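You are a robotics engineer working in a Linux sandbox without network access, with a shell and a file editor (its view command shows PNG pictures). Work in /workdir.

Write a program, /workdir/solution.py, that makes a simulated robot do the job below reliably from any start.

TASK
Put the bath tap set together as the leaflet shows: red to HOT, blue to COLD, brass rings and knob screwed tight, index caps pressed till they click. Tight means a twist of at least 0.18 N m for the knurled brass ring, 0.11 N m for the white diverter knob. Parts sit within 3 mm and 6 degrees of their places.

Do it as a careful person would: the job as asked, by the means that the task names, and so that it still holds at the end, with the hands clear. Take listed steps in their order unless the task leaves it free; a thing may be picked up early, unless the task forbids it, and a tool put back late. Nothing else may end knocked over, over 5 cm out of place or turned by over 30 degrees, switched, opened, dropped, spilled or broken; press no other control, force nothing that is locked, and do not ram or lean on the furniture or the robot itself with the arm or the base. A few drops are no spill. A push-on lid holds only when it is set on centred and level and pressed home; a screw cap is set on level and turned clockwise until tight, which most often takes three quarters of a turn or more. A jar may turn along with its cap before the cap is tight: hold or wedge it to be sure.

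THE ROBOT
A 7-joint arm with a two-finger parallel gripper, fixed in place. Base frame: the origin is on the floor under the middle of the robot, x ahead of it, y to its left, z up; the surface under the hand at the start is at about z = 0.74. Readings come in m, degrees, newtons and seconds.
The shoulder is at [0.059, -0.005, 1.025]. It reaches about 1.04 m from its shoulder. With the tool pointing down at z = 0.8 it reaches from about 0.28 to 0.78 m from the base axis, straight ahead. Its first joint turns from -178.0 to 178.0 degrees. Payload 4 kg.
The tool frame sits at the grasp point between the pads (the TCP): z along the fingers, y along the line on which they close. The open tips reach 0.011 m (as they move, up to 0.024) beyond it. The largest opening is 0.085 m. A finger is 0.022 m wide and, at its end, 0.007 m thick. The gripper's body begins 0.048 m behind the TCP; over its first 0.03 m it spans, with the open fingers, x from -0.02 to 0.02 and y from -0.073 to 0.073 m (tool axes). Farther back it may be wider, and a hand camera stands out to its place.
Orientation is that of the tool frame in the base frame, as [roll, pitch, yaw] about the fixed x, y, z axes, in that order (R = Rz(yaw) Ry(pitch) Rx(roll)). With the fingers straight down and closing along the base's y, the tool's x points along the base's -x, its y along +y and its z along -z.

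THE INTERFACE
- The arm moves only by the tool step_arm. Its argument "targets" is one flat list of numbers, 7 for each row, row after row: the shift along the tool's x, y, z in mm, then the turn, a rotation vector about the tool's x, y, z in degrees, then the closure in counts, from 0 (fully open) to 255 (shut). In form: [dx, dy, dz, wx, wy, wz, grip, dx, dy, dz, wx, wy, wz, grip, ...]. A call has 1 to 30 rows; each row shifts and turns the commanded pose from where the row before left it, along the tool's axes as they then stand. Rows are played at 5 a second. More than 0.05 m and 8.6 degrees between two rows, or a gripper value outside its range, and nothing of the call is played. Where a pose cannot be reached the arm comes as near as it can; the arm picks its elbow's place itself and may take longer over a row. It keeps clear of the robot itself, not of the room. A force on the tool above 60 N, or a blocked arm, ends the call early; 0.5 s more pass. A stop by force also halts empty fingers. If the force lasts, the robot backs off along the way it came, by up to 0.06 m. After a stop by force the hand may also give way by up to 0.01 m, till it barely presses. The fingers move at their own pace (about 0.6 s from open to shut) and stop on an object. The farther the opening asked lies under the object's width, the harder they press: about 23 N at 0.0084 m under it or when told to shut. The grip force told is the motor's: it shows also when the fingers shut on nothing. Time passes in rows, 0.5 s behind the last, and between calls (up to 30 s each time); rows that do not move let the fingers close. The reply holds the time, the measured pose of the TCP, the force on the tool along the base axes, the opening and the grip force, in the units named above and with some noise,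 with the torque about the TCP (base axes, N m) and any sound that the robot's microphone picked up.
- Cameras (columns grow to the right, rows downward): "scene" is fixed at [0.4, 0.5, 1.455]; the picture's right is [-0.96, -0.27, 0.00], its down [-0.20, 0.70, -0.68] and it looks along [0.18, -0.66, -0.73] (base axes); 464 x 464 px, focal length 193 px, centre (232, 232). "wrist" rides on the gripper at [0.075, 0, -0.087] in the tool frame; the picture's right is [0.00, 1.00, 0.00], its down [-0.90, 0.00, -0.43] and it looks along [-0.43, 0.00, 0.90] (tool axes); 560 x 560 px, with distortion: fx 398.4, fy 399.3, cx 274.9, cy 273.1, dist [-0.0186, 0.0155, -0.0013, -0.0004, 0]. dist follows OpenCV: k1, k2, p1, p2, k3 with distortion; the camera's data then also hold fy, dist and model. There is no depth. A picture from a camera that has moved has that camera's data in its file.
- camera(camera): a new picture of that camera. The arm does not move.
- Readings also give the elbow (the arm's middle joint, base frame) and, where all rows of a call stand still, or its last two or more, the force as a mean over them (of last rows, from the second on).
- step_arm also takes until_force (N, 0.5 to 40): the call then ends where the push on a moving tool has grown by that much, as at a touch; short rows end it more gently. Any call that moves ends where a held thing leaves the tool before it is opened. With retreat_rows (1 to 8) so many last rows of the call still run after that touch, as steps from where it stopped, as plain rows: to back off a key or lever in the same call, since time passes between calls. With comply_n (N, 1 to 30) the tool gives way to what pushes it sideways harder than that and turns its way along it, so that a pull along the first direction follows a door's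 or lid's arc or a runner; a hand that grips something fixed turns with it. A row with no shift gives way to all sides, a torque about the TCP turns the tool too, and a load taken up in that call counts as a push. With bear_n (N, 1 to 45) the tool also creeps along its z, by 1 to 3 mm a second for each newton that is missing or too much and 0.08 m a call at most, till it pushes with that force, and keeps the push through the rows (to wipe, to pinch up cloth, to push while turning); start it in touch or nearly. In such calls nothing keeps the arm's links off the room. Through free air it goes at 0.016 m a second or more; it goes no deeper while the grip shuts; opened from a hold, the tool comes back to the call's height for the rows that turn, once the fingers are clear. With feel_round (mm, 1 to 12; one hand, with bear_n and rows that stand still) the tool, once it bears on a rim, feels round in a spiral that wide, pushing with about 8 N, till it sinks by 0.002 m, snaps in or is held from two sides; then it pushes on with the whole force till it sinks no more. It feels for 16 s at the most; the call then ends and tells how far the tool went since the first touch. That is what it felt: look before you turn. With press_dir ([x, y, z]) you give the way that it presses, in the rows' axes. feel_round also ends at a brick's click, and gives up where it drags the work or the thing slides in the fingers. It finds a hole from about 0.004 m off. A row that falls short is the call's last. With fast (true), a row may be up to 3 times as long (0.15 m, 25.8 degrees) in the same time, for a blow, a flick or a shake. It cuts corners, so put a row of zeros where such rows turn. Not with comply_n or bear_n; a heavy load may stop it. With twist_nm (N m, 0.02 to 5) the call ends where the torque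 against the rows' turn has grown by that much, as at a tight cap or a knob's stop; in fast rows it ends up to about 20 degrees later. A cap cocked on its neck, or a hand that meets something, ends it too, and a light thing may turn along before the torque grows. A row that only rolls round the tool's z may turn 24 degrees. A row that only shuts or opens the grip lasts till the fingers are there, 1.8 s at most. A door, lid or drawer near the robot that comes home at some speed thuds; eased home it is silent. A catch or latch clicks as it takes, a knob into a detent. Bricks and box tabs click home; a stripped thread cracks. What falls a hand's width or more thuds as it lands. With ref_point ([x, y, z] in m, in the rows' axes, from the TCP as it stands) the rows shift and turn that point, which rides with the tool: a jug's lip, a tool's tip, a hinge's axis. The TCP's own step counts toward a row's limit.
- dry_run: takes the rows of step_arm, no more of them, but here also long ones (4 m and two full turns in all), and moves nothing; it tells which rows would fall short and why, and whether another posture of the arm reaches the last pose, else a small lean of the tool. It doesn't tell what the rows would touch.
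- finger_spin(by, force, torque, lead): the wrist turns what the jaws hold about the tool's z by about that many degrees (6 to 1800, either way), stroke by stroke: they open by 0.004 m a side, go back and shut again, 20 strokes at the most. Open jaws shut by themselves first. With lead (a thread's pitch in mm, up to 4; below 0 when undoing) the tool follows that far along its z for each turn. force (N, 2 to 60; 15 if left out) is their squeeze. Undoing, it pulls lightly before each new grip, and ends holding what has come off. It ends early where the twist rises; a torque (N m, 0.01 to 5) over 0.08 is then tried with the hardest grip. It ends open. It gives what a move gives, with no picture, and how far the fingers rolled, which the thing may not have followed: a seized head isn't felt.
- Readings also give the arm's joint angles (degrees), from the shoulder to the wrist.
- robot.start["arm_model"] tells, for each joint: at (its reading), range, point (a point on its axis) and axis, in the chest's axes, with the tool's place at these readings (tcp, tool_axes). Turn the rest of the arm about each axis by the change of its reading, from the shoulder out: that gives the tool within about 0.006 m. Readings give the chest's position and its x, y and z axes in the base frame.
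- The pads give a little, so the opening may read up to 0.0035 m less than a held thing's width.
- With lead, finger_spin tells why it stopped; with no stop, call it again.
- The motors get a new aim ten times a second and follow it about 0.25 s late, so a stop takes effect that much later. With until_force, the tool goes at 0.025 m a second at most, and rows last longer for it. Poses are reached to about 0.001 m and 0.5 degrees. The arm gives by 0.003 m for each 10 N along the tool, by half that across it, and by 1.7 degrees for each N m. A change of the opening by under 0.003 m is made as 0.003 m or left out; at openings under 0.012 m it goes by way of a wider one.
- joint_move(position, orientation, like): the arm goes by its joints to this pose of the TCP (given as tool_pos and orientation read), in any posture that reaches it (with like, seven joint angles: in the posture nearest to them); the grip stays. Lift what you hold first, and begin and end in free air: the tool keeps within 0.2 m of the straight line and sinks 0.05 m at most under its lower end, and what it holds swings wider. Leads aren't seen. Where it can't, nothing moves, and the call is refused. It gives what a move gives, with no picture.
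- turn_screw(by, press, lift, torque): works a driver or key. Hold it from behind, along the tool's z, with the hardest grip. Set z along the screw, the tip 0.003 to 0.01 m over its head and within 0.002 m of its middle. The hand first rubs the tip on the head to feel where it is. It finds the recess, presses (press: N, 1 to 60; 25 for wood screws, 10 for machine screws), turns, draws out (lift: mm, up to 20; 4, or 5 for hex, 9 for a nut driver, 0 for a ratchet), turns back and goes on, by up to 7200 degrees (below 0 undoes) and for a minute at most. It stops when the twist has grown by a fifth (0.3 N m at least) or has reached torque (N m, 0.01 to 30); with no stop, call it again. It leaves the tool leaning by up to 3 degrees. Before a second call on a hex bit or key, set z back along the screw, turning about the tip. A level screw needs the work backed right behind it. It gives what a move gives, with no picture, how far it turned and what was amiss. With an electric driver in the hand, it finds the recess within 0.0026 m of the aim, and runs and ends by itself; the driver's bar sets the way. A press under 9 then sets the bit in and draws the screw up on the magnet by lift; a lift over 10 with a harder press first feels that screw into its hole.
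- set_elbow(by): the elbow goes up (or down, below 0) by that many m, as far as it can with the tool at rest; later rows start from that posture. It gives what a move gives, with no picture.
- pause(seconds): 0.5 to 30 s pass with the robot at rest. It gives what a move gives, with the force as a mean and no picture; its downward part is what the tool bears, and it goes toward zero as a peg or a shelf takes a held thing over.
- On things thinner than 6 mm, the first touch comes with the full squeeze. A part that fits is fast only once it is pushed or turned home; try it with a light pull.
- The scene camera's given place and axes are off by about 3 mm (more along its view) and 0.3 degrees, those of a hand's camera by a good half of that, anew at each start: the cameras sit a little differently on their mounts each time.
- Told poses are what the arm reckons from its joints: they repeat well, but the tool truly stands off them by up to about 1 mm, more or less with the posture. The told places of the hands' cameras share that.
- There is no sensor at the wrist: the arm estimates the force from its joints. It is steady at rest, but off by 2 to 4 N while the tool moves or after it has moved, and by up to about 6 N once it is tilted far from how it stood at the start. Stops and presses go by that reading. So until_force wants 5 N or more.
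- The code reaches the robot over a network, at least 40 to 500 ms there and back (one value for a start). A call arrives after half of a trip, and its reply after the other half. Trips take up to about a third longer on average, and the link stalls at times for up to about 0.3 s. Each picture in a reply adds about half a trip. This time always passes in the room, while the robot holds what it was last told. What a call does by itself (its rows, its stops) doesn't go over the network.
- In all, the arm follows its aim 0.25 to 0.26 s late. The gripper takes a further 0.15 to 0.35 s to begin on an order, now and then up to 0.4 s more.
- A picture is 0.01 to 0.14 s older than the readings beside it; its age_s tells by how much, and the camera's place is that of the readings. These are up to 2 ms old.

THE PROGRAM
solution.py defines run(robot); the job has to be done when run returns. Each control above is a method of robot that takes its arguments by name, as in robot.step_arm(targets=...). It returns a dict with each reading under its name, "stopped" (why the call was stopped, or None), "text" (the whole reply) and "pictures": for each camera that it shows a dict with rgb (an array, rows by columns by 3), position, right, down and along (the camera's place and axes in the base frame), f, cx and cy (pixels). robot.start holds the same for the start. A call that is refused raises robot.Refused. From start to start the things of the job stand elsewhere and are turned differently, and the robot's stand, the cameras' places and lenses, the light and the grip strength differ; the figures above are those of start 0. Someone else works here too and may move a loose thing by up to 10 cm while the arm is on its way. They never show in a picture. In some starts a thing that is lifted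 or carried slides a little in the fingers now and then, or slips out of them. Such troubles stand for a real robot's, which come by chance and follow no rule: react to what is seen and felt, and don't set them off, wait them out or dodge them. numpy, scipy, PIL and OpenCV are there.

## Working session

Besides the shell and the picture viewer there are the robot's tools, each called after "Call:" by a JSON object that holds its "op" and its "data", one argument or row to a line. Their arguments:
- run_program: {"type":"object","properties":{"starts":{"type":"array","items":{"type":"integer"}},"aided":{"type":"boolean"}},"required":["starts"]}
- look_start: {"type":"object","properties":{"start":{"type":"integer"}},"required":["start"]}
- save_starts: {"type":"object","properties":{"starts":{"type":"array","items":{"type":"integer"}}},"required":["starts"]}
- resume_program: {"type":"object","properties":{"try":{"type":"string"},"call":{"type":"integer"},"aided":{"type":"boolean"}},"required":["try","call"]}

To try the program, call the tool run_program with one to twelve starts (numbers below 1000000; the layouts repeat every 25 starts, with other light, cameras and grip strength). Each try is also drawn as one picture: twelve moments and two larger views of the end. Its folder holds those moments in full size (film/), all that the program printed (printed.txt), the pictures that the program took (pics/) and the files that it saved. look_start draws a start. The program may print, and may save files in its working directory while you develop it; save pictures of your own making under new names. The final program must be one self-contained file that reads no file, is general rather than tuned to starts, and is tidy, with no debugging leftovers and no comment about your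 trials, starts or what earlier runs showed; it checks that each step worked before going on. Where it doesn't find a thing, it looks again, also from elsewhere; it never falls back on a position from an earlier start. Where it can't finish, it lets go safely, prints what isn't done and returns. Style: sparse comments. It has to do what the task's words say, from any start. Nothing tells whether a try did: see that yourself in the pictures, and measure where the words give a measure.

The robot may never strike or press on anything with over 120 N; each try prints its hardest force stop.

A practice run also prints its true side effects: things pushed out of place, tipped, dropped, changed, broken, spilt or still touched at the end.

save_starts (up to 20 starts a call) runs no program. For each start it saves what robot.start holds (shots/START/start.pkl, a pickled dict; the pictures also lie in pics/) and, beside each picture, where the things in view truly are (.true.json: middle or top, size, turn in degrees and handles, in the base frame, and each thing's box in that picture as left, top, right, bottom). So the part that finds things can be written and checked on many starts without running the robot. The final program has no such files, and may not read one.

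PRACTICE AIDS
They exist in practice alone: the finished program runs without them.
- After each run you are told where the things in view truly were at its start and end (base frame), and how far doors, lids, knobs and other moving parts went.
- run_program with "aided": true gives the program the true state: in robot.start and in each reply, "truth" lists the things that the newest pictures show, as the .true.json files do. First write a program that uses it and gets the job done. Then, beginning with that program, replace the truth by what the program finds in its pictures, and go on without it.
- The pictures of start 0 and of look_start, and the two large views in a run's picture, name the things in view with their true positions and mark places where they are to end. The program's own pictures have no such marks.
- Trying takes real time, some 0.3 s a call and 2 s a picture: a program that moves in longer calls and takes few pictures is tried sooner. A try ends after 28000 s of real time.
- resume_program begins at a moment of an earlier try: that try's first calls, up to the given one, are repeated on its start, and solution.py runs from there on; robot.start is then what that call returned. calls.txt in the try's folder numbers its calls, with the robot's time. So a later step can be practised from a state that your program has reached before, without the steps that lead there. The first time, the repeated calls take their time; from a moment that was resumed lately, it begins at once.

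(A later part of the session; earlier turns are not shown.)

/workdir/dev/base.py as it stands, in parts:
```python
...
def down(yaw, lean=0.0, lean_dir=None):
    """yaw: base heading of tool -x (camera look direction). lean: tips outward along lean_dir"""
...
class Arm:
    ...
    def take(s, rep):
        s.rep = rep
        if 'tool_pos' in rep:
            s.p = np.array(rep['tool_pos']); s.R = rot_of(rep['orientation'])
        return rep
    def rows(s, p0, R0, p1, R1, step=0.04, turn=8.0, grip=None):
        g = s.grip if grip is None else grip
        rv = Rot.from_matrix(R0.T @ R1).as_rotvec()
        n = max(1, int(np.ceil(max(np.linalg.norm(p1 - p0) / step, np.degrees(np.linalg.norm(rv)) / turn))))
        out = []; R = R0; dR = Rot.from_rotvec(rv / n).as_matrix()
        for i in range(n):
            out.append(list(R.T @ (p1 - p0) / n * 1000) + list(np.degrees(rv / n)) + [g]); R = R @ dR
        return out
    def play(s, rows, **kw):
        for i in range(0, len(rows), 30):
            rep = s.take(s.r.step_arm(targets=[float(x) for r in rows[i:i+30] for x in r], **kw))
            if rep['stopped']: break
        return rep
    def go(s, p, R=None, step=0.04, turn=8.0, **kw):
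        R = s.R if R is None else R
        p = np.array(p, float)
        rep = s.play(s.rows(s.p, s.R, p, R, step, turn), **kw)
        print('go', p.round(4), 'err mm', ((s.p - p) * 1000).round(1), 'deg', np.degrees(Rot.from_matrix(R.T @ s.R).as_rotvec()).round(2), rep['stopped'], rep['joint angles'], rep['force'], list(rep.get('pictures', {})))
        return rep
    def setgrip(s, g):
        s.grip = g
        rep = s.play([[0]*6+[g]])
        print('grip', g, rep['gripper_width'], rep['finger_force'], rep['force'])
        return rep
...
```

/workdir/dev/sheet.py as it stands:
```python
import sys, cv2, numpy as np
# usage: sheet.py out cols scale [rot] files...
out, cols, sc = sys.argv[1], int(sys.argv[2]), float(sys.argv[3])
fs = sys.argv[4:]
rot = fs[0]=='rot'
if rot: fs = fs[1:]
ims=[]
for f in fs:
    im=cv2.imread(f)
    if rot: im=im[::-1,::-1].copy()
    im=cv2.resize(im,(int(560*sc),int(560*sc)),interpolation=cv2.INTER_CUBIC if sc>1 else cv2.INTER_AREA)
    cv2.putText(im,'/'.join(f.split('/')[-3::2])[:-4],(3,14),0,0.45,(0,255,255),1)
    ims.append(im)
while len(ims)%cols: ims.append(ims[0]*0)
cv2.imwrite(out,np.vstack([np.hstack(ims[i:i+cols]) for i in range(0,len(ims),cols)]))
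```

View /workdir/v/a.png

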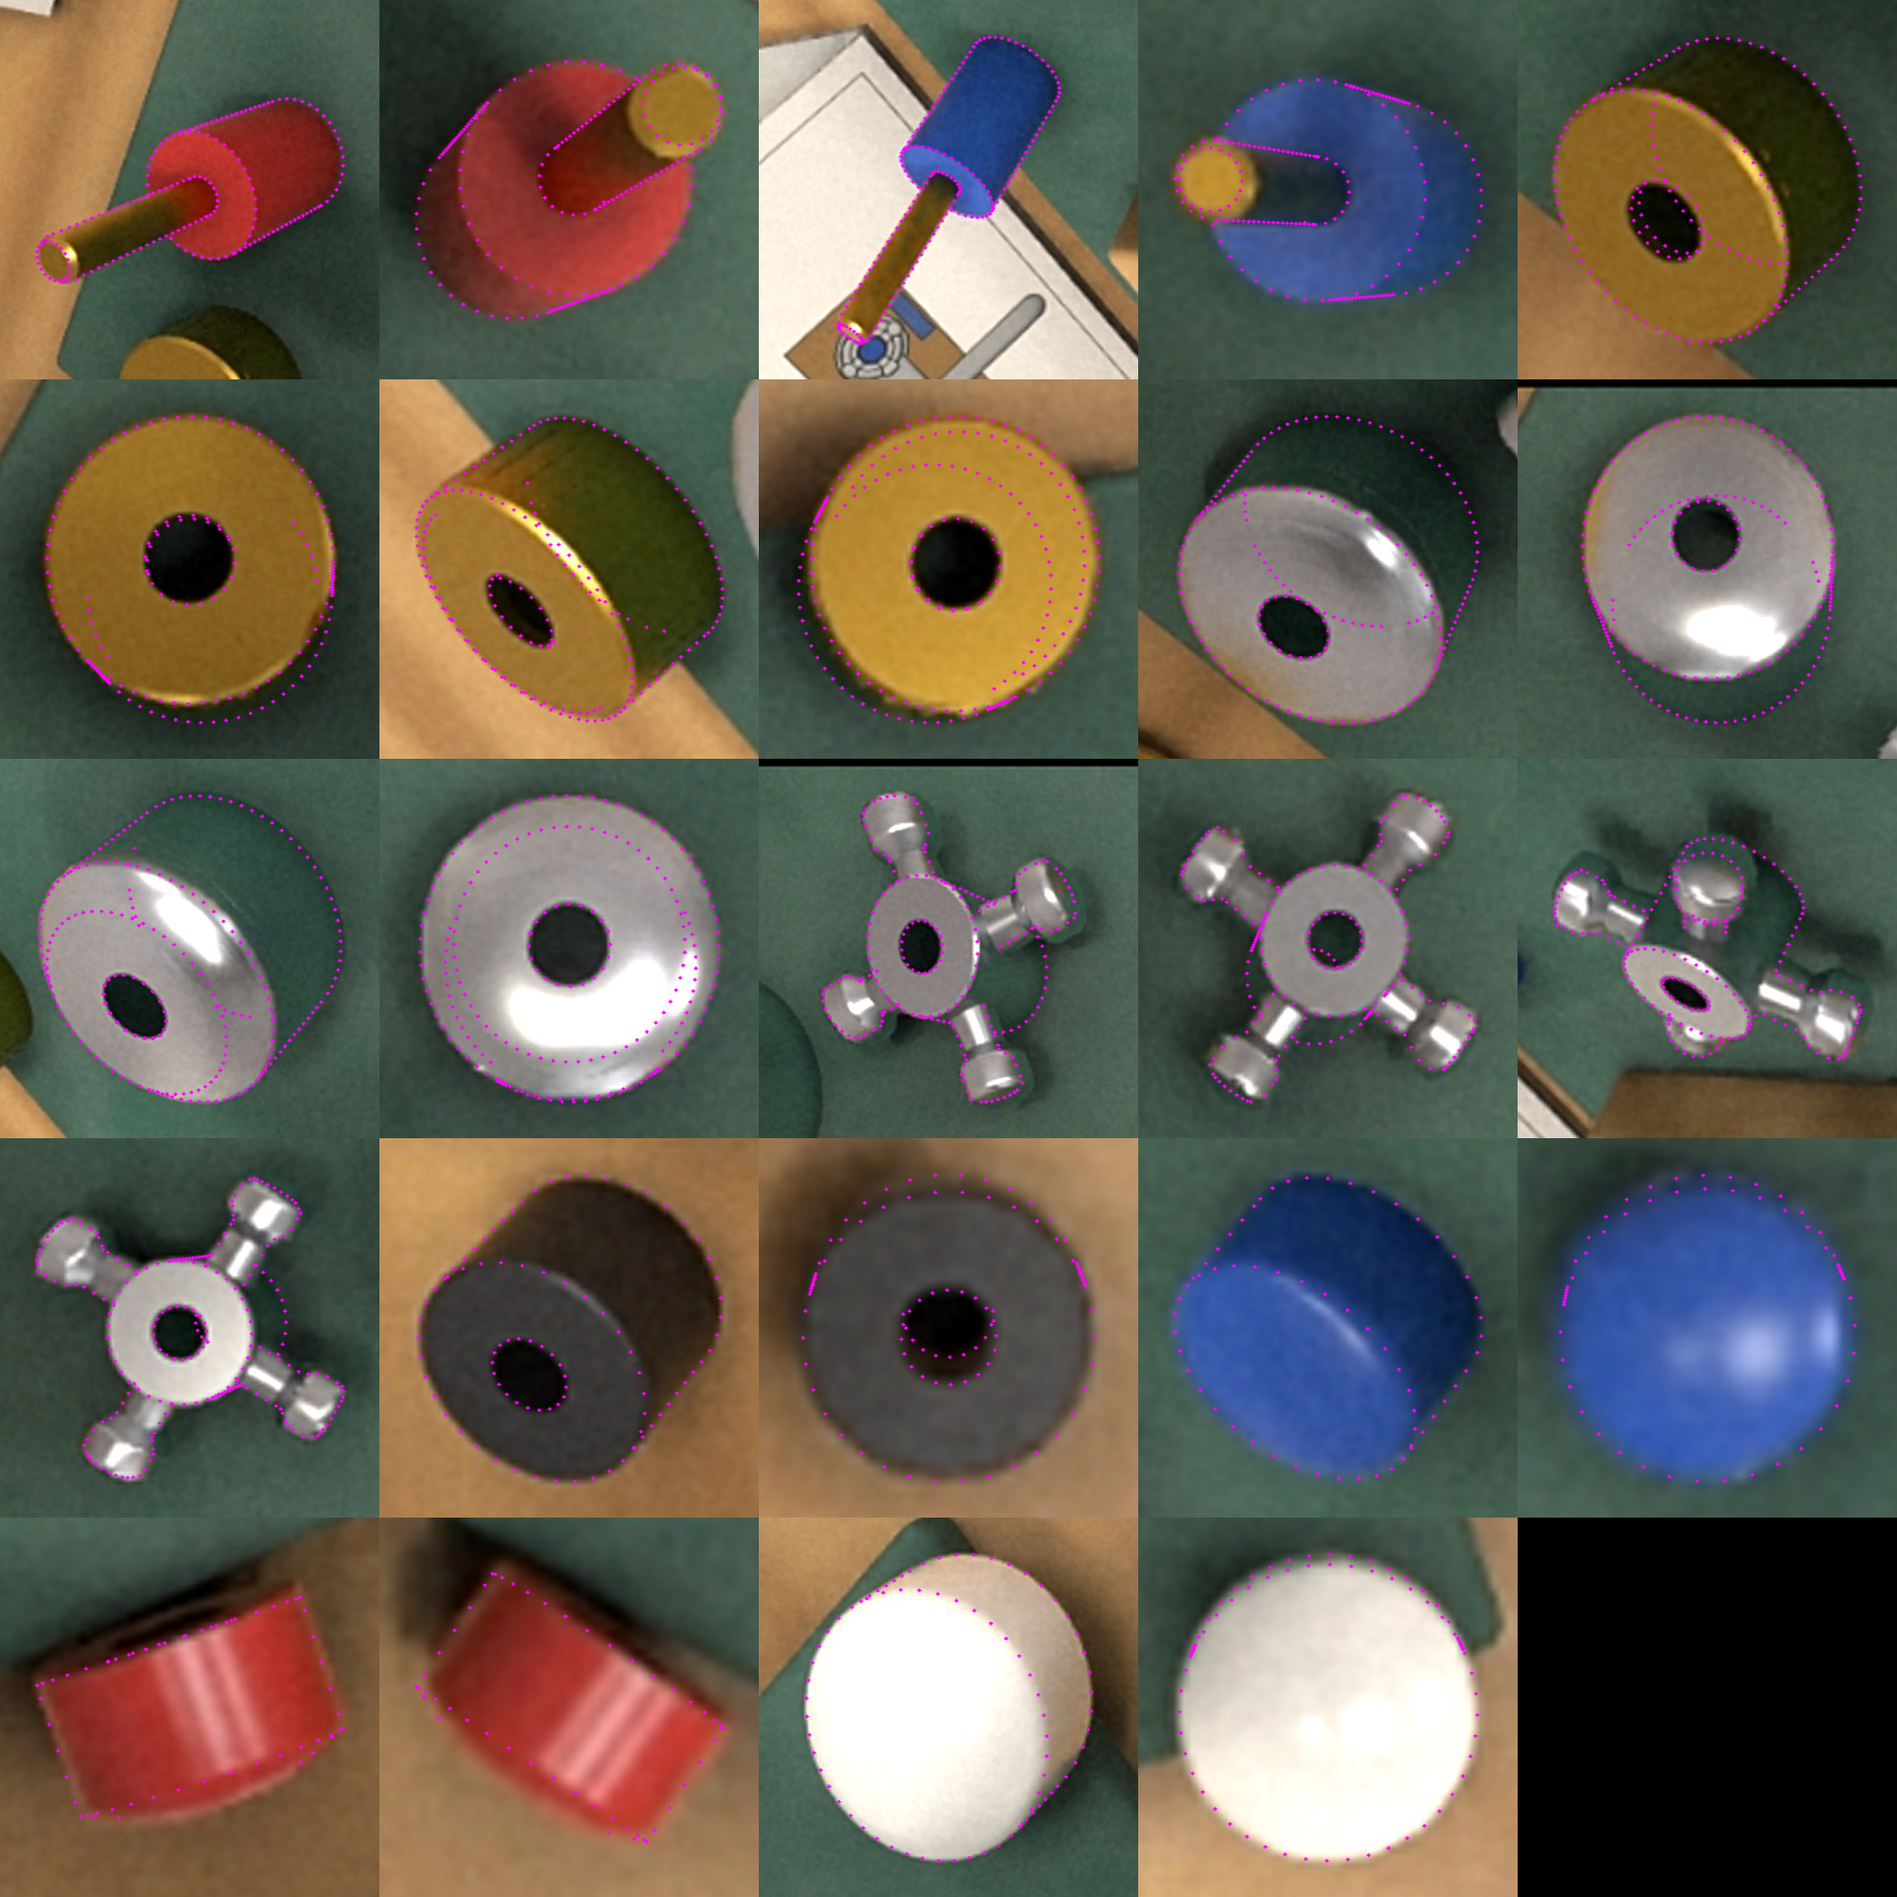

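```bash
cd /workdir; cat >> dev/base.py <<'EOF'

def tip(w): return 0.011+np.sqrt(0.0575**2-(w/2-0.0055)**2)-0.044
def counts(w): return float(np.clip((0.0852-w)/0.000334,0,255))
def az(p): return np.degrees(np.arctan2(p[1],p[0]))
def show(tag,rep):
    print(tag, '|', ' ; '.join(l for l in rep['text'].split('\n') if not l.startswith(('chest','elbow','joints allow'))))
def home(a, p, lean=20):
    R = down(az(p)+180, lean, az(p))
    rep = a.take(a.r.joint_move(position=list(p), orientation=list(Rot.from_matrix(R).as_euler('xyz', degrees=True)), like=[-az(p),30,0,75,0,60,0]))
    show('home',rep)
def fine(a,p,R,n=2):
    a.go(p,R)
    for i in range(n):
        if np.linalg.norm(a.p-p)>0.0003: a.go(p,R)
def pick(a,base,w,ztip,lean=0,yaw=None,over=0.07):
    base=np.array(base); R=down(az(base)+180 if yaw is None else yaw,lean,az(base))
    p=base+[0,0,ztip+0.011*np.sin(np.radians(lean))]-R[:,2]*tip(w)
    a.grip=counts(min(0.085,w+0.02))
    a.go(p+[0,0,over+0.05],R); a.go(p+[0,0,over],R); fine(a,p,R); a.r.camera(camera='wrist')
    a.setgrip(255); rel=(a.R.T@(base-a.p), a.R.T@np.array([0,0,1.]))
    a.go(a.p+[0,0,0.03]); a.r.camera(camera='wrist')
    return rel
def hover(a,rel,target,lean=0,yaw=None,zsafe=0.95):
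    target=np.array(target); R=down(az(target)+180 if yaw is None else yaw,lean,az(target))
    p=target-R@rel[0]
    a.go([a.p[0],a.p[1],max(zsafe,a.p[2])]); a.go([p[0],p[1],max(zsafe,p[2])],R); fine(a,p,R); a.r.camera(camera='wrist')
def lower(a,d,f=6,step=0.002,**kw):
    rep=a.play(a.rows(a.p,a.R,a.p-[0,0,d],a.R,step),until_force=f,**kw); show('lower',rep); return rep
def basez(a,rel): return (a.p+a.R@rel[0]).round(4)
B=np.array([0.6483,0.2543,0.75]); EX=np.array([np.cos(np.radians(-78.64)),np.sin(np.radians(-78.64)),0])
HOT=B-0.075*EX; COLD=B+0.075*EX; Z=np.array([0,0,1.])
EOF
cat dev/base.py > solution.py; cat >> solution.py <<'EOF'
def run(robot):
    a = Arm(robot)
    home(a,[0.55,0.25,1.0])
    for i in range(3):
        p=np.array([0.55+0.03*i,0.25-0.05*i,0.98]); R=down(200,20,20)
        a.go(p,R); show('pause',a.take(robot.pause(seconds=1))); show('zero',a.play([[0]*6+[0]]))
        a.go(p,R); a.go(p,R); a.go(p,R)
    show('elbow',a.take(robot.set_elbow(by=0.1)))
    for base,T in (([0.6525,0.4825,0.75],HOT),([0.7386,0.1002,0.75],COLD)):
        rel=pick(a,base,0.008,0.042,20)
        hover(a,rel,T+Z*0.090,20)
        lower(a,0.04); print('base',basez(a,rel))
        show('pause',a.take(robot.pause(seconds=0.5))); show('zero',a.play([[0]*6+[255]]*3)); show('zero',a.play([[0]*6+[255]]*3))
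        robot.camera(camera='wrist')
        a.setgrip(counts(0.03)); a.go(a.p+Z*0.06); robot.camera(camera='wrist')
    rel=pick(a,[0.7797,-0.0108,0.75],0.041,0.004,15)
    hover(a,rel,COLD+Z*0.14,15,zsafe=0.93)
    lower(a,0.075); print('base',basez(a,rel)); robot.camera(camera='wrist')
    zb=basez(a,rel)[2]
    a.setgrip(counts(0.06)); a.go(a.p+Z*0.03); robot.camera(camera='wrist')
    R=down(az(COLD)+180); p=np.array([COLD[0],COLD[1],zb+0.008+tip(0.041)])
    a.go(p+Z*0.03,R); fine(a,p,R); robot.camera(camera='wrist')
    for i in range(3):
        rep=a.take(robot.finger_spin(by=720,force=20,torque=0.25,lead=1.5)); show('spin',rep); r=robot.camera(camera='wrist')
        print([t for t in r['truth'] if 'ring' in t['name']])
    a.go(a.p+Z*0.06); robot.camera(camera='wrist')
EOF
```

```text
(no output)
```

Call:
{"op": "run_program", "data": {
  "starts": [1],
  "aided": true
}}

```text
start 1: the program ran to its end; ended at 104 s after 98 calls; force stops 0; side effects: none; picture: runs/005_start1/film.png
truly, at the start (base frame, m): bath tap body middle [0.609, 0.246, 0.802], turned -79.0 degrees; red tap cartridge middle [0.652, 0.483, 0.788], turned 40.0 degrees; chrome shroud middle [0.556, 0.511, 0.765], turned -79.0 degrees; cross handle middle [0.558, 0.436, 0.762], turned -84.0 degrees; blue tap cartridge middle [0.739, 0.1, 0.788], turned -25.0 degrees; chrome shroud middle [0.694, -0.008, 0.765], turned 28.0 degrees; cross handle middle [0.645, 0.07, 0.762], turned -34.0 degrees; black diverter collar middle [0.462, 0.13, 0.748], turned -118.0 degrees; knurled brass ring middle [0.629, 0.542, 0.761], turned 78.0 degrees; red index cap middle [0.458, 0.399, 0.75], turned -84.0 degrees; knurled brass ring middle [0.78, -0.011, 0.761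], turned 39.0 degrees; blue index cap middle [0.63, -0.011, 0.756], turned -123.0 degrees; white diverter knob middle [0.564, -0.075, 0.762], turned 53.0 degrees; green work board middle [0.619, 0.248, 0.745], turned -79.0 degrees
truly, at the end (base frame, m): bath tap body middle [0.609, 0.246, 0.802], turned -79.0 degrees; red tap cartridge middle [0.633, 0.328, 0.855], turned 32.0 degrees; chrome shroud middle [0.556, 0.511, 0.765], turned -79.0 degrees; cross handle middle [0.558, 0.436, 0.762], turned -84.0 degrees; blue tap cartridge middle [0.658, 0.191, 0.865], turned -17.0 degrees; chrome shroud middle [0.694, -0.008, 0.765], turned 28.0 degrees; cross handle middle [0.645, 0.07, 0.762], turned -34.0 degrees; black diverter collar middle [0.462, 0.13, 0.748], turned -118.0 degrees; knurled brass ring middle [0.629, 0.542, 0.761], turned 78.0 degrees; red index cap middle [0.458, 0.399, 0.75], turned -84.0 degrees; knurled brass ring middle [0.777, 0.118, 0.758], turned 64.0 degrees; blue index cap middle [0.63, -0.011, 0.756], turned -123.0 degrees; white diverter knob middle [0.564, -0.075, 0.762], turned 53.0 degrees; green work board middle [0.619, 0.248, 0.745], turned -79.0 degrees; tap leaflet middle [0.855, 0.318, 0.873], turned -80.0 degrees; folded pyjama top middle [0.706, -0.208, 0.771], turned -77.0 degrees
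e [14.6, 49.0, -5.7, 47.7, 4.6, 83.3, -3.7] [1.4, -1.8, 0.4] []
go [0.6631 0.1808 0.9254] err mm [-0.2  0.9  0.1] deg [0.2  0.   0.05] None [14.3, 50.0, -5.8, 51.4, 4.3, 78.7, -3.7] [-1.2, 0.2, 1.3] []
go [0.6631 0.1808 0.9254] err mm [ 0.1 -0.1 -0.1] deg [0.2  0.   0.15] None [14.2, 50.0, -5.8, 51.4, 4.3, 78.7, -3.6] [-0.4, -0.7, 1.6] []
spin | time_s: 98.2 ; tool_pos: [0.6632, 0.1809, 0.9253] ; orientation: [-179.8, -0.1, 15.1] ; force: [-0.3, -0.7, 1.8] ; mean force: [-0.38, -0.82, 1.86] ; ft_torque: [0.1, -0.02, -0.08] ; gripper_width: 0.0 ; finger_force: 21.8 ; joint angles: [14.2, 50.0, -5.8, 51.4, 4.3, 78.7, -3.6] ; fingers rolled: 0.0 ; strokes: 0 ; stopped: the jaws are shut, and hold nothing
[{'name': 'knurled brass ring', 'centre': [0.629, 0.542, 0.761], 'size': [0.041, 0.041, 0.022], 'yaw': 78.0, 'tilt': 0, 'foot_top_z': [0.75, 0.772]}, {'name': 'knurled brass ring', 'centre': [0.777, 0.118, 0.758], 'size': [0.041, 0.041, 0.022], 'yaw': 64.0, 'tilt': 157, 'foot_top_z': [0.737, 0.779]}]
spin | time_s: 100.4 ; tool_pos: [0.6632, 0.1809, 0.9253] ; orientation: [-179.8, -0.1, 15.2] ; force: [-0.3, -0.7, 1.8] ; mean force: [-0.38, -0.82, 1.86] ; ft_torque: [0.11, -0.02, -0.08] ; gripper_width: 0.0 ; finger_force: 21.2 ; joint angles: [14.2, 50.0, -5.8, 51.4, 4.3, 78.7, -3.6] ; fingers rolled: 0.0 ; strokes: 0 ; stopped: the jaws are shut, and hold nothing
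[{'name': 'knurled brass ring', 'centre': [0.629, 0.542, 0.761], 'size': [0.041, 0.041, 0.022], 'yaw': 78.0, 'tilt': 0, 'foot_top_z': [0.75, 0.772]}, {'name': 'knurled brass ring', 'centre': [0.777, 0.118, 0.758], 'size': [0.041, 0.041, 0.022], 'yaw': 64.0, 'tilt': 157, 'foot_top_z': [0.737, 0.779]}]
spin | time_s: 102.7 ; tool_pos: [0.6632, 0.1809, 0.9253] ; orientation: [-179.8, -0.1, 15.1] ; force: [-0.4, -0.7, 1.8] ; mean force: [-0.39, -0.84, 1.86] ; ft_torque: [0.12, -0.04, -0.07] ; gripper_width: 0.0 ; finger_force: 22.1 ; joint angles: [14.2, 50.0, -5.8, 51.4, 4.3, 78.7, -3.6] ; fingers rolled: 0.0 ; strokes: 0 ; stopped: the jaws are shut, and hold nothing
[{'name': 'knurled brass ring', 'centre': [0.629, 0.542, 0.761], 'size': [0.041, 0.041, 0.022], 'yaw': 78.0, 'tilt': 0, 'foot_top_z': [0.75, 0.772]}, {'name': 'knurled brass ring', 'centre': [0.777, 0.118, 0.758], 'size': [0.041, 0.041, 0.022], 'yaw': 64.0, 'tilt': 157, 'foot_top_z': [0.737, 0.779]}]
go [0.6632 0.1809 0.9853] err mm [ 0.2 -0.1  0.4] deg [ 0.  -0.2 -0.1] None [14.6, 49.0, -5.7, 42.3, 4.1, 88.9, -3.2] [-0.2, -2.1, 0.0] []
```

```bash
cd /workdir; R=$(ls -d runs/* | tail -1); cut -c1-420 $R/printed.txt | head -95;  python3 dev/sheet.py v/a.png 5 0.68 $(ls $R/pics/*wrist.png | tail -n +2)
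```

```text
home | time_s: 8.8 ; tool_pos: [0.5502, 0.2501, 1.0005] ; orientation: [179.8, -19.8, 24.5] ; force: [1.0, -2.5, 0.9] ; ft_torque: [0.49, 0.1, 0.13] ; gripper_width: 0.0851 ; finger_force: 0.1 ; joint angles: [9.8, 24.2, -25.9, 90.7, 17.5, 48.6, -16.9]
go [0.55 0.25 0.98] err mm [-0.7  0.8 -0.7] deg [ 0.2 -0.   0. ] None [12.5, 25.0, -23.2, 93.2, 19.2, 45.1, -23.4] [0.5, -1.0, -0.2] []
pause | time_s: 11.2 ; tool_pos: [0.5496, 0.2505, 0.9795] ; orientation: [-179.8, -20.1, 20.0] ; force: [0.9, -1.0, -0.2] ; mean force: [0.95, -1.01, -0.07] ; ft_torque: [0.27, -0.05, 0.0] ; gripper_width: 0.0851 ; finger_force: 0.0 ; joint angles: [12.5, 25.0, -23.2, 93.2, 19.2, 45.1, -23.4]
zero | time_s: 12.0 ; tool_pos: [0.5496, 0.2505, 0.9794] ; orientation: [-179.8, -20.1, 20.0] ; force: [1.0, -1.3, 0.1] ; mean force: [0.97, -1.0, -0.08] ; ft_torque: [0.31, -0.02, 0.02] ; gripper_width: 0.0851 ; finger_force: 0.1 ; joint angles: [12.5, 25.0, -23.2, 93.2, 19.2, 45.1, -23.4]
go [0.55 0.25 0.98] err mm [-0.1 -0.7  0.6] deg [ 0.2  0.1 -0. ] None [12.3, 24.9, -23.2, 93.2, 19.1, 45.2, -23.1] [0.9, -2.5, 1.2] []
go [0.55 0.25 0.98] err mm [-0.1 -0.3 -0.6] deg [-0.27  0.1  -0.09] None [12.9, 25.0, -22.8, 93.2, 19.7, 45.3, -23.8] [1.6, -1.8, 0.6] []
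go [0.55 0.25 0.98] err mm [ 0.8  0.6 -0.6] deg [ 0.2  0.1 -0. ] None [12.5, 25.1, -23.1, 93.0, 19.2, 45.2, -23.3] [2.4, -2.8, 1.3] []
go [0.58 0.2  0.98] err mm [-1.   0.4  0.8] deg [ 0.2 -0.4  0. ] None [4.7, 26.0, -24.1, 91.4, 16.4, 45.8, -14.4] [1.0, -1.8, 1.1] []
pause | time_s: 17.0 ; tool_pos: [0.5794, 0.1995, 0.9806] ; orientation: [180.0, -19.6, 20.0] ; force: [1.5, -1.7, 2.4] ; mean force: [1.48, -1.61, 2.42] ; ft_torque: [0.33, 0.25, 0.19] ; gripper_width: 0.0851 ; finger_force: 0.1 ; joint angles: [4.8, 26.0, -23.9, 91.5, 16.6, 45.8, -14.5]
zero | time_s: 17.8 ; tool_pos: [0.5794, 0.1995, 0.9805] ; orientation: [180.0, -19.6, 20.0] ; force: [1.5, -1.8, 2.4] ; mean force: [1.48, -1.58, 2.44] ; ft_torque: [0.35, 0.25, 0.19] ; gripper_width: 0.0851 ; finger_force: 0.1 ; joint angles: [4.8, 26.0, -23.9, 91.5, 16.6, 45.8, -14.5]
go [0.58 0.2  0.98] err mm [0.2 0.  0.5] deg [ 0.1  0.2 -0. ] None [4.8, 25.8, -23.9, 91.9, 16.7, 45.0, -14.7] [0.5, -1.8, 1.8] []
go [0.58 0.2  0.98] err mm [ 0.3  0.1 -0.2] deg [-0.   0.2 -0. ] None [4.9, 25.8, -23.8, 92.1, 16.8, 44.8, -14.7] [0.6, -1.4, 0.3] []
go [0.58 0.2  0.98] err mm [-0.1 -0.1 -0.5] deg [-0.  -0.4 -0. ] None [4.9, 26.1, -23.9, 91.5, 16.6, 45.7, -14.5] [0.7, -2.7, 0.7] []
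go [0.61 0.15 0.98] err mm [-0.7  0.4  0.1] deg [0.06 0.1  0.38] None [-2.2, 27.6, -24.6, 89.4, 14.5, 45.7, -6.6] [-0.1, -1.0, 0.4] []
pause | time_s: 22.7 ; tool_pos: [0.6092, 0.1503, 0.9802] ; orientation: [180.0, -20.1, 19.6] ; force: [0.3, -0.9, 0.9] ; mean force: [0.12, -0.98, 0.77] ; ft_torque: [0.21, -0.04, 0.25] ; gripper_width: 0.0851 ; finger_force: 0.0 ; joint angles: [-2.0, 27.5, -24.4, 89.5, 14.7, 45.6, -6.9]
zero | time_s: 23.5 ; tool_pos: [0.6092, 0.1503, 0.9802] ; orientation: [180.0, -20.1, 19.6] ; force: [0.1, -1.0, 0.6] ; mean force: [0.09, -0.97, 0.74] ; ft_torque: [0.24, -0.09, 0.25] ; gripper_width: 0.0851 ; finger_force: 0.1 ; joint angles: [-2.0, 27.5, -24.4, 89.5, 14.7, 45.6, -6.9]
go [0.61 0.15 0.98] err mm [ 0.7 -0.5  0.4] deg [ 0.03  0.1  -0.09] None [-2.4, 27.7, -24.7, 89.2, 14.6, 45.8, -6.1] [1.1, -1.0, 0.6] []
go [0.61 0.15 0.98] err mm [-0.8  0.4  0.2] deg [ 0.03  0.1  -0.09] None [-2.3, 27.6, -24.7, 89.5, 14.6, 45.6, -6.2] [1.3, -1.2, 2.0] []
go [0.61 0.15 0.98] err mm [ 0.7 -0.5  0.4] deg [ 0.03  0.1  -0.09] None [-2.4, 27.7, -24.7, 89.2, 14.6, 45.8, -6.1] [0.6, -2.0, 1.7] []
elbow | time_s: 27.2 ; tool_pos: [0.6106, 0.1497, 0.9797] ; orientation: [180.0, -20.1, 20.1] ; force: [0.2, -2.0, 0.8] ; ft_torque: [0.41, -0.02, 0.19] ; gripper_width: 0.0851 ; finger_force: 0.0 ; joint angles: [6.5, 26.0, -11.0, 89.6, 4.7, 44.7, 1.7] ; out of reach, approached as far as the arm can: row 1
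go [0.6458 0.4775 0.9388] err mm [ 0.2  0.2 -0.8] deg [-0.2  -0.4   0.26] None [36.2, 54.6, -10.3, 43.3, 11.3, 63.1, -8.0] [1.8, -1.6, 0.0] []
go [0.6458 0.4775 0.8888] err mm [ 0.9  0.2 -0.1] deg [ 0.01 -0.1  -0.3 ] None [35.9, 56.3, -10.0, 49.1, 11.6, 55.4, -8.2] [0.6, -0.7, 0.7] []
go [0.6458 0.4775 0.8188] err mm [-0.9 -0.2  0. ] deg [0.1  0.2  0.26] None [35.9, 59.9, -9.1, 54.8, 12.0, 45.8, -9.7] [1.5, -1.2, 0.2] []
go [0.6458 0.4775 0.8188] err mm [ 0.3  0.5 -0.6] deg [-0.06  0.1  -0.39] None [36.0, 60.2, -9.1, 54.1, 12.3, 46.4, -9.3] [1.3, -0.4, 0.6] []
go [0.6458 0.4775 0.8188] err mm [-0.2 -1.  -0.4] deg [-0.2   0.1   0.26] None [36.1, 59.9, -8.8, 54.6, 12.2, 46.1, -10.0] [1.5, -1.6, 1.1] []
grip 255 0.008 29.6 [1.9, -1.9, 0.6]
go [0.6454 0.4769 0.8486] err mm [ 0.4 -0.1 -0.1] deg [ 0.  -0.1 -0. ] None [36.1, 58.1, -9.1, 52.8, 11.8, 49.8, -9.4] [1.2, -1.0, 0.4] []
go [0.6458 0.4768 0.95  ] err mm [-0.5  0.   0.6] deg [ 0.2 -0.1  0. ] None [36.2, 53.7, -9.9, 42.9, 10.5, 64.0, -7.5] [1.5, -0.5, -1.0] []
go [0.6258 0.3233 0.95  ] err mm [ 0.8 -0.2  0.7] deg [ 0.01  0.1  -0.04] None [24.2, 37.9, -10.5, 74.6, 10.5, 48.2, -9.6] [1.9, -0.1, 0.9] []
go [0.6258 0.3233 0.9086] err mm [ 0.4  0.6 -0.9] deg [ 0.01  0.2  -0.04] None [24.6, 40.4, -9.7, 78.4, 11.2, 41.9, -10.6] [2.7, -1.8, 1.6] []
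go [0.6258 0.3233 0.9086] err mm [0.3 0.1 0.6] deg [ 0.11 -0.4  -0.04] None [24.5, 40.5, -9.9, 77.6, 11.0, 43.1, -10.3] [0.8, -1.5, 0.2] []
go [0.6258 0.3233 0.9086] err mm [-0.9 -0.6 -0.9] deg [ 0.01  0.1  -0.04] None [24.6, 40.2, -9.7, 78.7, 11.2, 41.8, -10.5] [0.2, -2.2, -0.2] []
lower | time_s: 44.5 ; tool_pos: [0.625, 0.3231, 0.8841] ; orientation: [-180.0, -20.5, 27.4] ; force: [1.9, -1.0, -1.0] ; ft_torque: [0.2, -0.07, 0.3] ; gripper_width: 0.008 ; finger_force: 29.9 ; joint angles: [24.9, 41.7, -9.1, 80.8, 11.7, 37.9, -11.1] ; stopped in row 15: the force on the tool changed by as much as was asked; the commanded pose now lies on the row's line, as far along as the tool got
base [0.6332 0.3279 0.8156]
pause | time_s: 45.6 ; tool_pos: [0.6251, 0.3231, 0.885] ; orientation: [-180.0, -20.7, 27.4] ; force: [2.0, -1.1, -0.3] ; mean force: [1.48, -1.21, -0.64] ; ft_torque: [0.21, -0.07, 0.29] ; gripper_width: 0.008 ; finger_force: 30.0 ; joint angles: [24.9, 41.5, -9.1, 81.0, 11.7, 37.7, -11.2]
zero | time_s: 46.8 ; tool_pos: [0.6254, 0.3232, 0.8854] ; orientation: [-179.9, -20.2, 27.4] ; force: [1.5, -1.7, 1.5] ; mean force: [1.63, -1.31, 1.13] ; ft_torque: [0.23, 0.03, 0.29] ; gripper_width: 0.008 ; finger_force: 29.7 ; joint angles: [24.8, 41.7, -9.2, 80.3, 11.5, 38.6, -11.0]
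zero | time_s: 47.9 ; tool_pos: [0.6254, 0.3232, 0.8854] ; orientation: [-179.9, -20.2, 27.4] ; force: [1.5, -1.6, 1.4] ; mean force: [1.45, -1.52, 1.39] ; ft_torque: [0.2, 0.06, 0.28] ; gripper_width: 0.008 ; finger_force: 29.9 ; joint angles: [24.8, 41.7, -9.2, 80.3, 11.5, 38.6, -11.0]
grip 165.2694610778443 0.0297 0.1 [1.4, -0.5, 1.8]
go [0.6246 0.3228 0.9457] err mm [0.3 0.  0.5] deg [-0.  -0.1  0. ] None [24.3, 37.9, -10.3, 75.4, 10.3, 47.3, -9.6] [1.1, -0.6, 1.3] []
go [0.7303 0.0991 0.9388] err mm [-1.1 -0.5  0.8] deg [-0.24  0.1   0.12] None [5.6, 41.3, -5.7, 69.7, 6.0, 49.1, -4.8] [1.6, -0.9, 1.2] []
go [0.7303 0.0991 0.8888] err mm [ 0.5  0.1 -1.1] deg [-0.24  0.1   0.12] None [5.9, 44.6, -5.1, 73.5, 6.4, 42.1, -5.3] [1.8, 0.1, 1.6] []
go [0.7303 0.0991 0.8188] err mm [-0.7  0.1  0.9] deg [ 0.26 -0.1  -0.16] None [5.7, 49.7, -4.9, 77.1, 6.6, 33.5, -5.1] [1.9, -0.6, 1.1] []
go [0.7303 0.0991 0.8188] err mm [ 0.8  0.5 -1.1] deg [ 0.26 -0.1  -0.16] None [5.7, 50.0, -4.9, 76.9, 6.6, 33.5, -5.1] [0.6, 0.6, 2.2] []
go [0.7303 0.0991 0.8188] err mm [ 0.1 -0.7  0.3] deg [-0.38 -0.    0.21] None [6.3, 49.6, -4.1, 77.2, 6.8, 33.3, -6.0] [1.3, -0.1, 0.8] []
grip 255 0.008 29.2 [1.2, 0.3, 1.2]
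go [0.7302 0.0988 0.8492] err mm [-0.8  0.2  0.1] deg [0. 0. 0.] None [6.2, 47.2, -4.4, 76.0, 6.5, 37.1, -5.7] [1.7, -1.5, 1.0] []
go [0.7294 0.099  0.95  ] err mm [-0.3 -0.7  0.2] deg [ 0.  -0.1 -0. ] None [5.9, 40.9, -5.2, 68.4, 5.5, 51.1, -4.5] [2.4, -1.4, -0.2] []
go [0.655  0.1779 0.95  ] err mm [ 0.8 -0.6 -0.3] deg [0.05 0.2  0.14] None [12.3, 33.7, -7.2, 82.0, 6.8, 44.4, -6.6] [2.3, -1.0, 1.3] []
go [0.655  0.1779 0.9092] err mm [0.3 0.9 0.2] deg [ 0.19 -0.   -0.24] None [12.6, 36.5, -6.9, 85.2, 7.4, 38.7, -6.8] [1.1, -2.8, 0.8] []
go [0.655  0.1779 0.9092] err mm [-0.1 -0.3  0.1] deg [0.01 0.   0.23] None [12.7, 36.4, -6.6, 85.5, 7.4, 38.6, -7.3] [2.5, -0.8, -0.9] []
go [0.655  0.1779 0.9092] err mm [ 0.1 -0.5  0.2] deg [0.01 0.   0.23] None [12.7, 36.4, -6.6, 85.4, 7.4, 38.6, -7.3] [2.4, -0.7, -0.9] []
lower | time_s: 66.5 ; tool_pos: [0.6547, 0.1784, 0.8979] ; orientation: [179.7, -20.3, 15.2] ; force: [0.5, 0.3, 1.4] ; ft_torque: [0.12, 0.02, 0.11] ; gripper_width: 0.008 ; finger_force: 29.4 ; joint angles: [13.4, 37.0, -6.0, 86.7, 7.9, 36.4, -7.9] ; stopped in row 8: the force on the tool changed by as much as was asked; the commanded pose now lies on the row's line, as far along as the tool got
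base [0.6632 0.181  0.8287]
pause | time_s: 67.6 ; tool_pos: [0.6547, 0.1785, 0.8979] ; orientation: [179.7, -20.3, 15.2] ; force: [0.5, -0.2, 0.8] ; mean force: [0.59, 0.18, 1.12] ; ft_torque: [0.12, 0.04, 0.12] ; gripper_width: 0.008 ; finger_force: 29.8 ; joint angles: [13.4, 37.0, -6.0, 86.6, 7.9, 36.4, -7.9]
zero | time_s: 68.8 ; tool_pos: [0.6547, 0.1785, 0.8979] ; orientation: [179.7, -20.3, 15.2] ; force: [0.2, -0.4, 0.8] ; mean force: [0.41, -0.07, 0.85] ; ft_torque: [0.12, 0.05, 0.11] ; gripper_width: 0.008 ; finger_force: 29.9 ; joint angles: [13.4, 37.0, -6.0, 86.6, 7.9, 36.4, -7.9]
zero | time_s: 70.0 ; tool_pos: [0.6547, 0.1785, 0.8979] ; orientation: [179.7, -20.3, 15.2] ; force: [0.4, -0.2, 0.8] ; mean force: [0.34, -0.2, 0.77] ; ft_torque: [0.08, 0.06, 0.11] ; gripper_width: 0.008 ; finger_force: 29.2 ; joint angles: [13.4, 37.1, -6.0, 86.6, 7.9, 36.5, -7.9]
grip 165.2694610778443 0.0297 0.1 [0.7, -0.1, 1.4]
go [0.6548 0.1785 0.958 ] err mm [ 0.1 -0.6 -0.1] deg [-0.  -0.2 -0. ] None [12.8, 33.2, -6.8, 81.3, 6.9, 45.8, -6.7] [1.8, -1.9, -0.2] []
go [ 0.7739 -0.0107  0.8986] err mm [ 0.5  1.1 -0.5] deg [ 0.05 -0.2  -0.19] None [-2.1, 52.4, -3.0, 53.2, 2.8, 59.6, -1.2] [1.2, -2.0, 1.4] []
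go [ 0.7739 -0.0107  0.8486] err mm [ 0.4 -0.3  0.5] deg [ 0.05 -0.   -0.19] None [-2.2, 54.9, -2.8, 57.5, 2.9, 52.7, -1.2] [0.1, -1.4, 1.9] []
go [ 0.7739 -0.0107  0.7786] err mm [-0.3  0.3  0.1] deg [0.09 0.2  0.39] None [-2.1, 59.6, -2.4, 61.2, 2.8, 44.1, -1.8] [1.0, -1.8, 1.7] []
go [ 0.7739 -0.0107  0.7786] err mm [ 0.9 -1.1 -0.2] deg [ 0.05 -0.2  -0.19] None [-2.2, 60.0, -2.6, 60.2, 2.9, 45.1, -1.3] [1.5, -1.0, 0.8] []
go [ 0.7739 -0.0107  0.7786] err mm [-0.9 -0.3 -0.7] deg [ 0.22  0.2  -0.09] None [-2.3, 59.6, -2.7, 61.4, 2.9, 43.9, -1.3] [1.1, -0.4, 1.6] []
grip 255 0.0405 29.8 [1.6, -0.1, 0.3]
go [ 0.7732 -0.0101  0.8084] err mm [ 0.   0.2 -0.3] deg [0. 0. 0.] None [-2.2, 57.3, -2.7, 60.4, 2.8, 47.1, -1.3] [0.9, -1.0, 0.0] []
go [ 0.7732 -0.0099  0.93  ] err mm [-0.4  0.5  0.1] deg [-0.2 -0.2  0. ] None [-1.9, 50.7, -2.7, 50.9, 2.4, 63.5, -1.0] [1.6, -1.1, -0.4] []
go [0.6567 0.1798 0.93  ] err mm [ 0.3 -0.7 -0.9] deg [-0.19  0.2  -0.05] None [13.6, 37.8, -5.9, 76.8, 5.9, 50.5, -5.7] [0.9, -0.9, -0.1] []
go [0.6567 0.1798 0.9184] err mm [1.6 1.5 5.4] deg [0.09 0.2  0.05] None [13.5, 38.4, -6.1, 76.8, 5.6, 49.9, -5.6] [2.3, -0.9, 7.3] []
go [0.6567 0.1798 0.9184] err mm [1.2 1.5 5. ] deg [0.39 0.6  0.05] None [13.2, 38.2, -6.3, 77.5, 5.4, 49.0, -5.4] [1.7, -0.8, 14.1] []
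go [0.6567 0.1798 0.9184] err mm [0.7 1.4 4.6] deg [ 0.61  0.3  -0.05] None [13.0, 38.3, -6.4, 77.2, 5.3, 49.4, -5.1] [1.8, 1.7, 18.7] []
lower | time_s: 89.7 ; tool_pos: [0.6575, 0.1823, 0.9233] ; orientation: [-179.2, -15.4, 15.4] ; force: [-0.2, -1.0, 2.7] ; ft_torque: [0.34, -0.04, 0.14] ; gripper_width: 0.0405 ; finger_force: 29.9 ; joint angles: [12.9, 38.3, -6.6, 77.3, 5.1, 49.4, -4.9] ; stopped in row 4: the force on the tool changed by as much as was asked; the commanded pose now lies on the row's line, as far along as the tool got
base [0.664  0.1838 0.8949]
grip 75.44910179640719 0.0596 0.0 [-0.2, -0.7, 0.9]
go [0.6578 0.1814 0.9522] err mm [-0.4 -0.5  0.1] deg [0. 0. 0.] None [12.6, 36.6, -6.9, 74.6, 4.8, 53.6, -4.5] [1.3, -1.0, -0.7] []
go [0.6631 0.1808 0.9554] err mm [-0.2 -0.1  0.4] deg [-0.3   0.1   0.15] None [14.6, 49.0, -5.7, 47.7, 4.6, 83.3, -3.7] [1.4, -1.8, 0.4] []
go [0.6631 0.1808 0.9254] err mm [-0.2  0.9  0.1] deg [0.2  0.   0.05] None [14.3, 50.0, -5.8, 51.4, 4.3, 78.7, -3.7] [-1.2, 0.2, 1.3] []
go [0.6631 0.1808 0.9254] err mm [ 0.1 -0.1 -0.1] deg [0.2  0.   0.15] None [14.2, 50.0, -5.8, 51.4, 4.3, 78.7, -3.6] [-0.4, -0.7, 1.6] []
spin | time_s: 98.2 ; tool_pos: [0.6632, 0.1809, 0.9253] ; orientation: [-179.8, -0.1, 15.1] ; force: [-0.3, -0.7, 1.8] ; mean force: [-0.38, -0.82, 1.86] ; ft_torque: [0.1, -0.02, -0.08] ; gripper_width: 0.0 ; finger_force: 21.8 ; joint angles: [14.2, 50.0, -5.8, 51.4, 4.3, 78.7, -3.6] ; fingers rolled: 0.0 ; strokes: 0 ; stopped: the jaws are shut, and hold nothing
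[{'name': 'knurled brass ring', 'centre': [0.629, 0.542, 0.761], 'size': [0.041, 0.041, 0.022], 'yaw': 78.0, 'tilt': 0, 'foot_top_z': [0.75, 0.772]}, {'name': 'knurled brass ring', 'centre': [0.777, 0.118, 0.758], 'size': [0.041, 0.041, 0.022], 'yaw': 64.0, 'tilt': 157, 'foot_top_z': [0.737, 0.779]}]
spin | time_s: 100.4 ; tool_pos: [0.6632, 0.1809, 0.9253] ; orientation: [-179.8, -0.1, 15.2] ; force: [-0.3, -0.7, 1.8] ; mean force: [-0.38, -0.82, 1.86] ; ft_torque: [0.11, -0.02, -0.08] ; gripper_width: 0.0 ; finger_force: 21.2 ; joint angles: [14.2, 50.0, -5.8, 51.4, 4.3, 78.7, -3.6] ; fingers rolled: 0.0 ; strokes: 0 ; stopped: the jaws are shut, and hold nothing
[{'name': 'knurled brass ring', 'centre': [0.629, 0.542, 0.761], 'size': [0.041, 0.041, 0.022], 'yaw': 78.0, 'tilt': 0, 'foot_top_z': [0.75, 0.772]}, {'name': 'knurled brass ring', 'centre': [0.777, 0.118, 0.758], 'size': [0.041, 0.041, 0.022], 'yaw': 64.0, 'tilt': 157, 'foot_top_z': [0.737, 0.779]}]
spin | time_s: 102.7 ; tool_pos: [0.6632, 0.1809, 0.9253] ; orientation: [-179.8, -0.1, 15.1] ; force: [-0.4, -0.7, 1.8] ; mean force: [-0.39, -0.84, 1.86] ; ft_torque: [0.12, -0.04, -0.07] ; gripper_width: 0.0 ; finger_force: 22.1 ; joint angles: [14.2, 50.0, -5.8, 51.4, 4.3, 78.7, -3.6] ; fingers rolled: 0.0 ; strokes: 0 ; stopped: the jaws are shut, and hold nothing
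[{'name': 'knurled brass ring', 'centre': [0.629, 0.542, 0.761], 'size': [0.041, 0.041, 0.022], 'yaw': 78.0, 'tilt': 0, 'foot_top_z': [0.75, 0.772]}, {'name': 'knurled brass ring', 'centre': [0.777, 0.118, 0.758], 'size': [0.041, 0.041, 0.022], 'yaw': 64.0, 'tilt': 157, 'foot_top_z': [0.737, 0.779]}]
go [0.6632 0.1809 0.9853] err mm [ 0.2 -0.1  0.4] deg [ 0.  -0.2 -0.1] None [14.6, 49.0, -5.7, 42.3, 4.1, 88.9, -3.2] [-0.2, -2.1, 0.0] []
```

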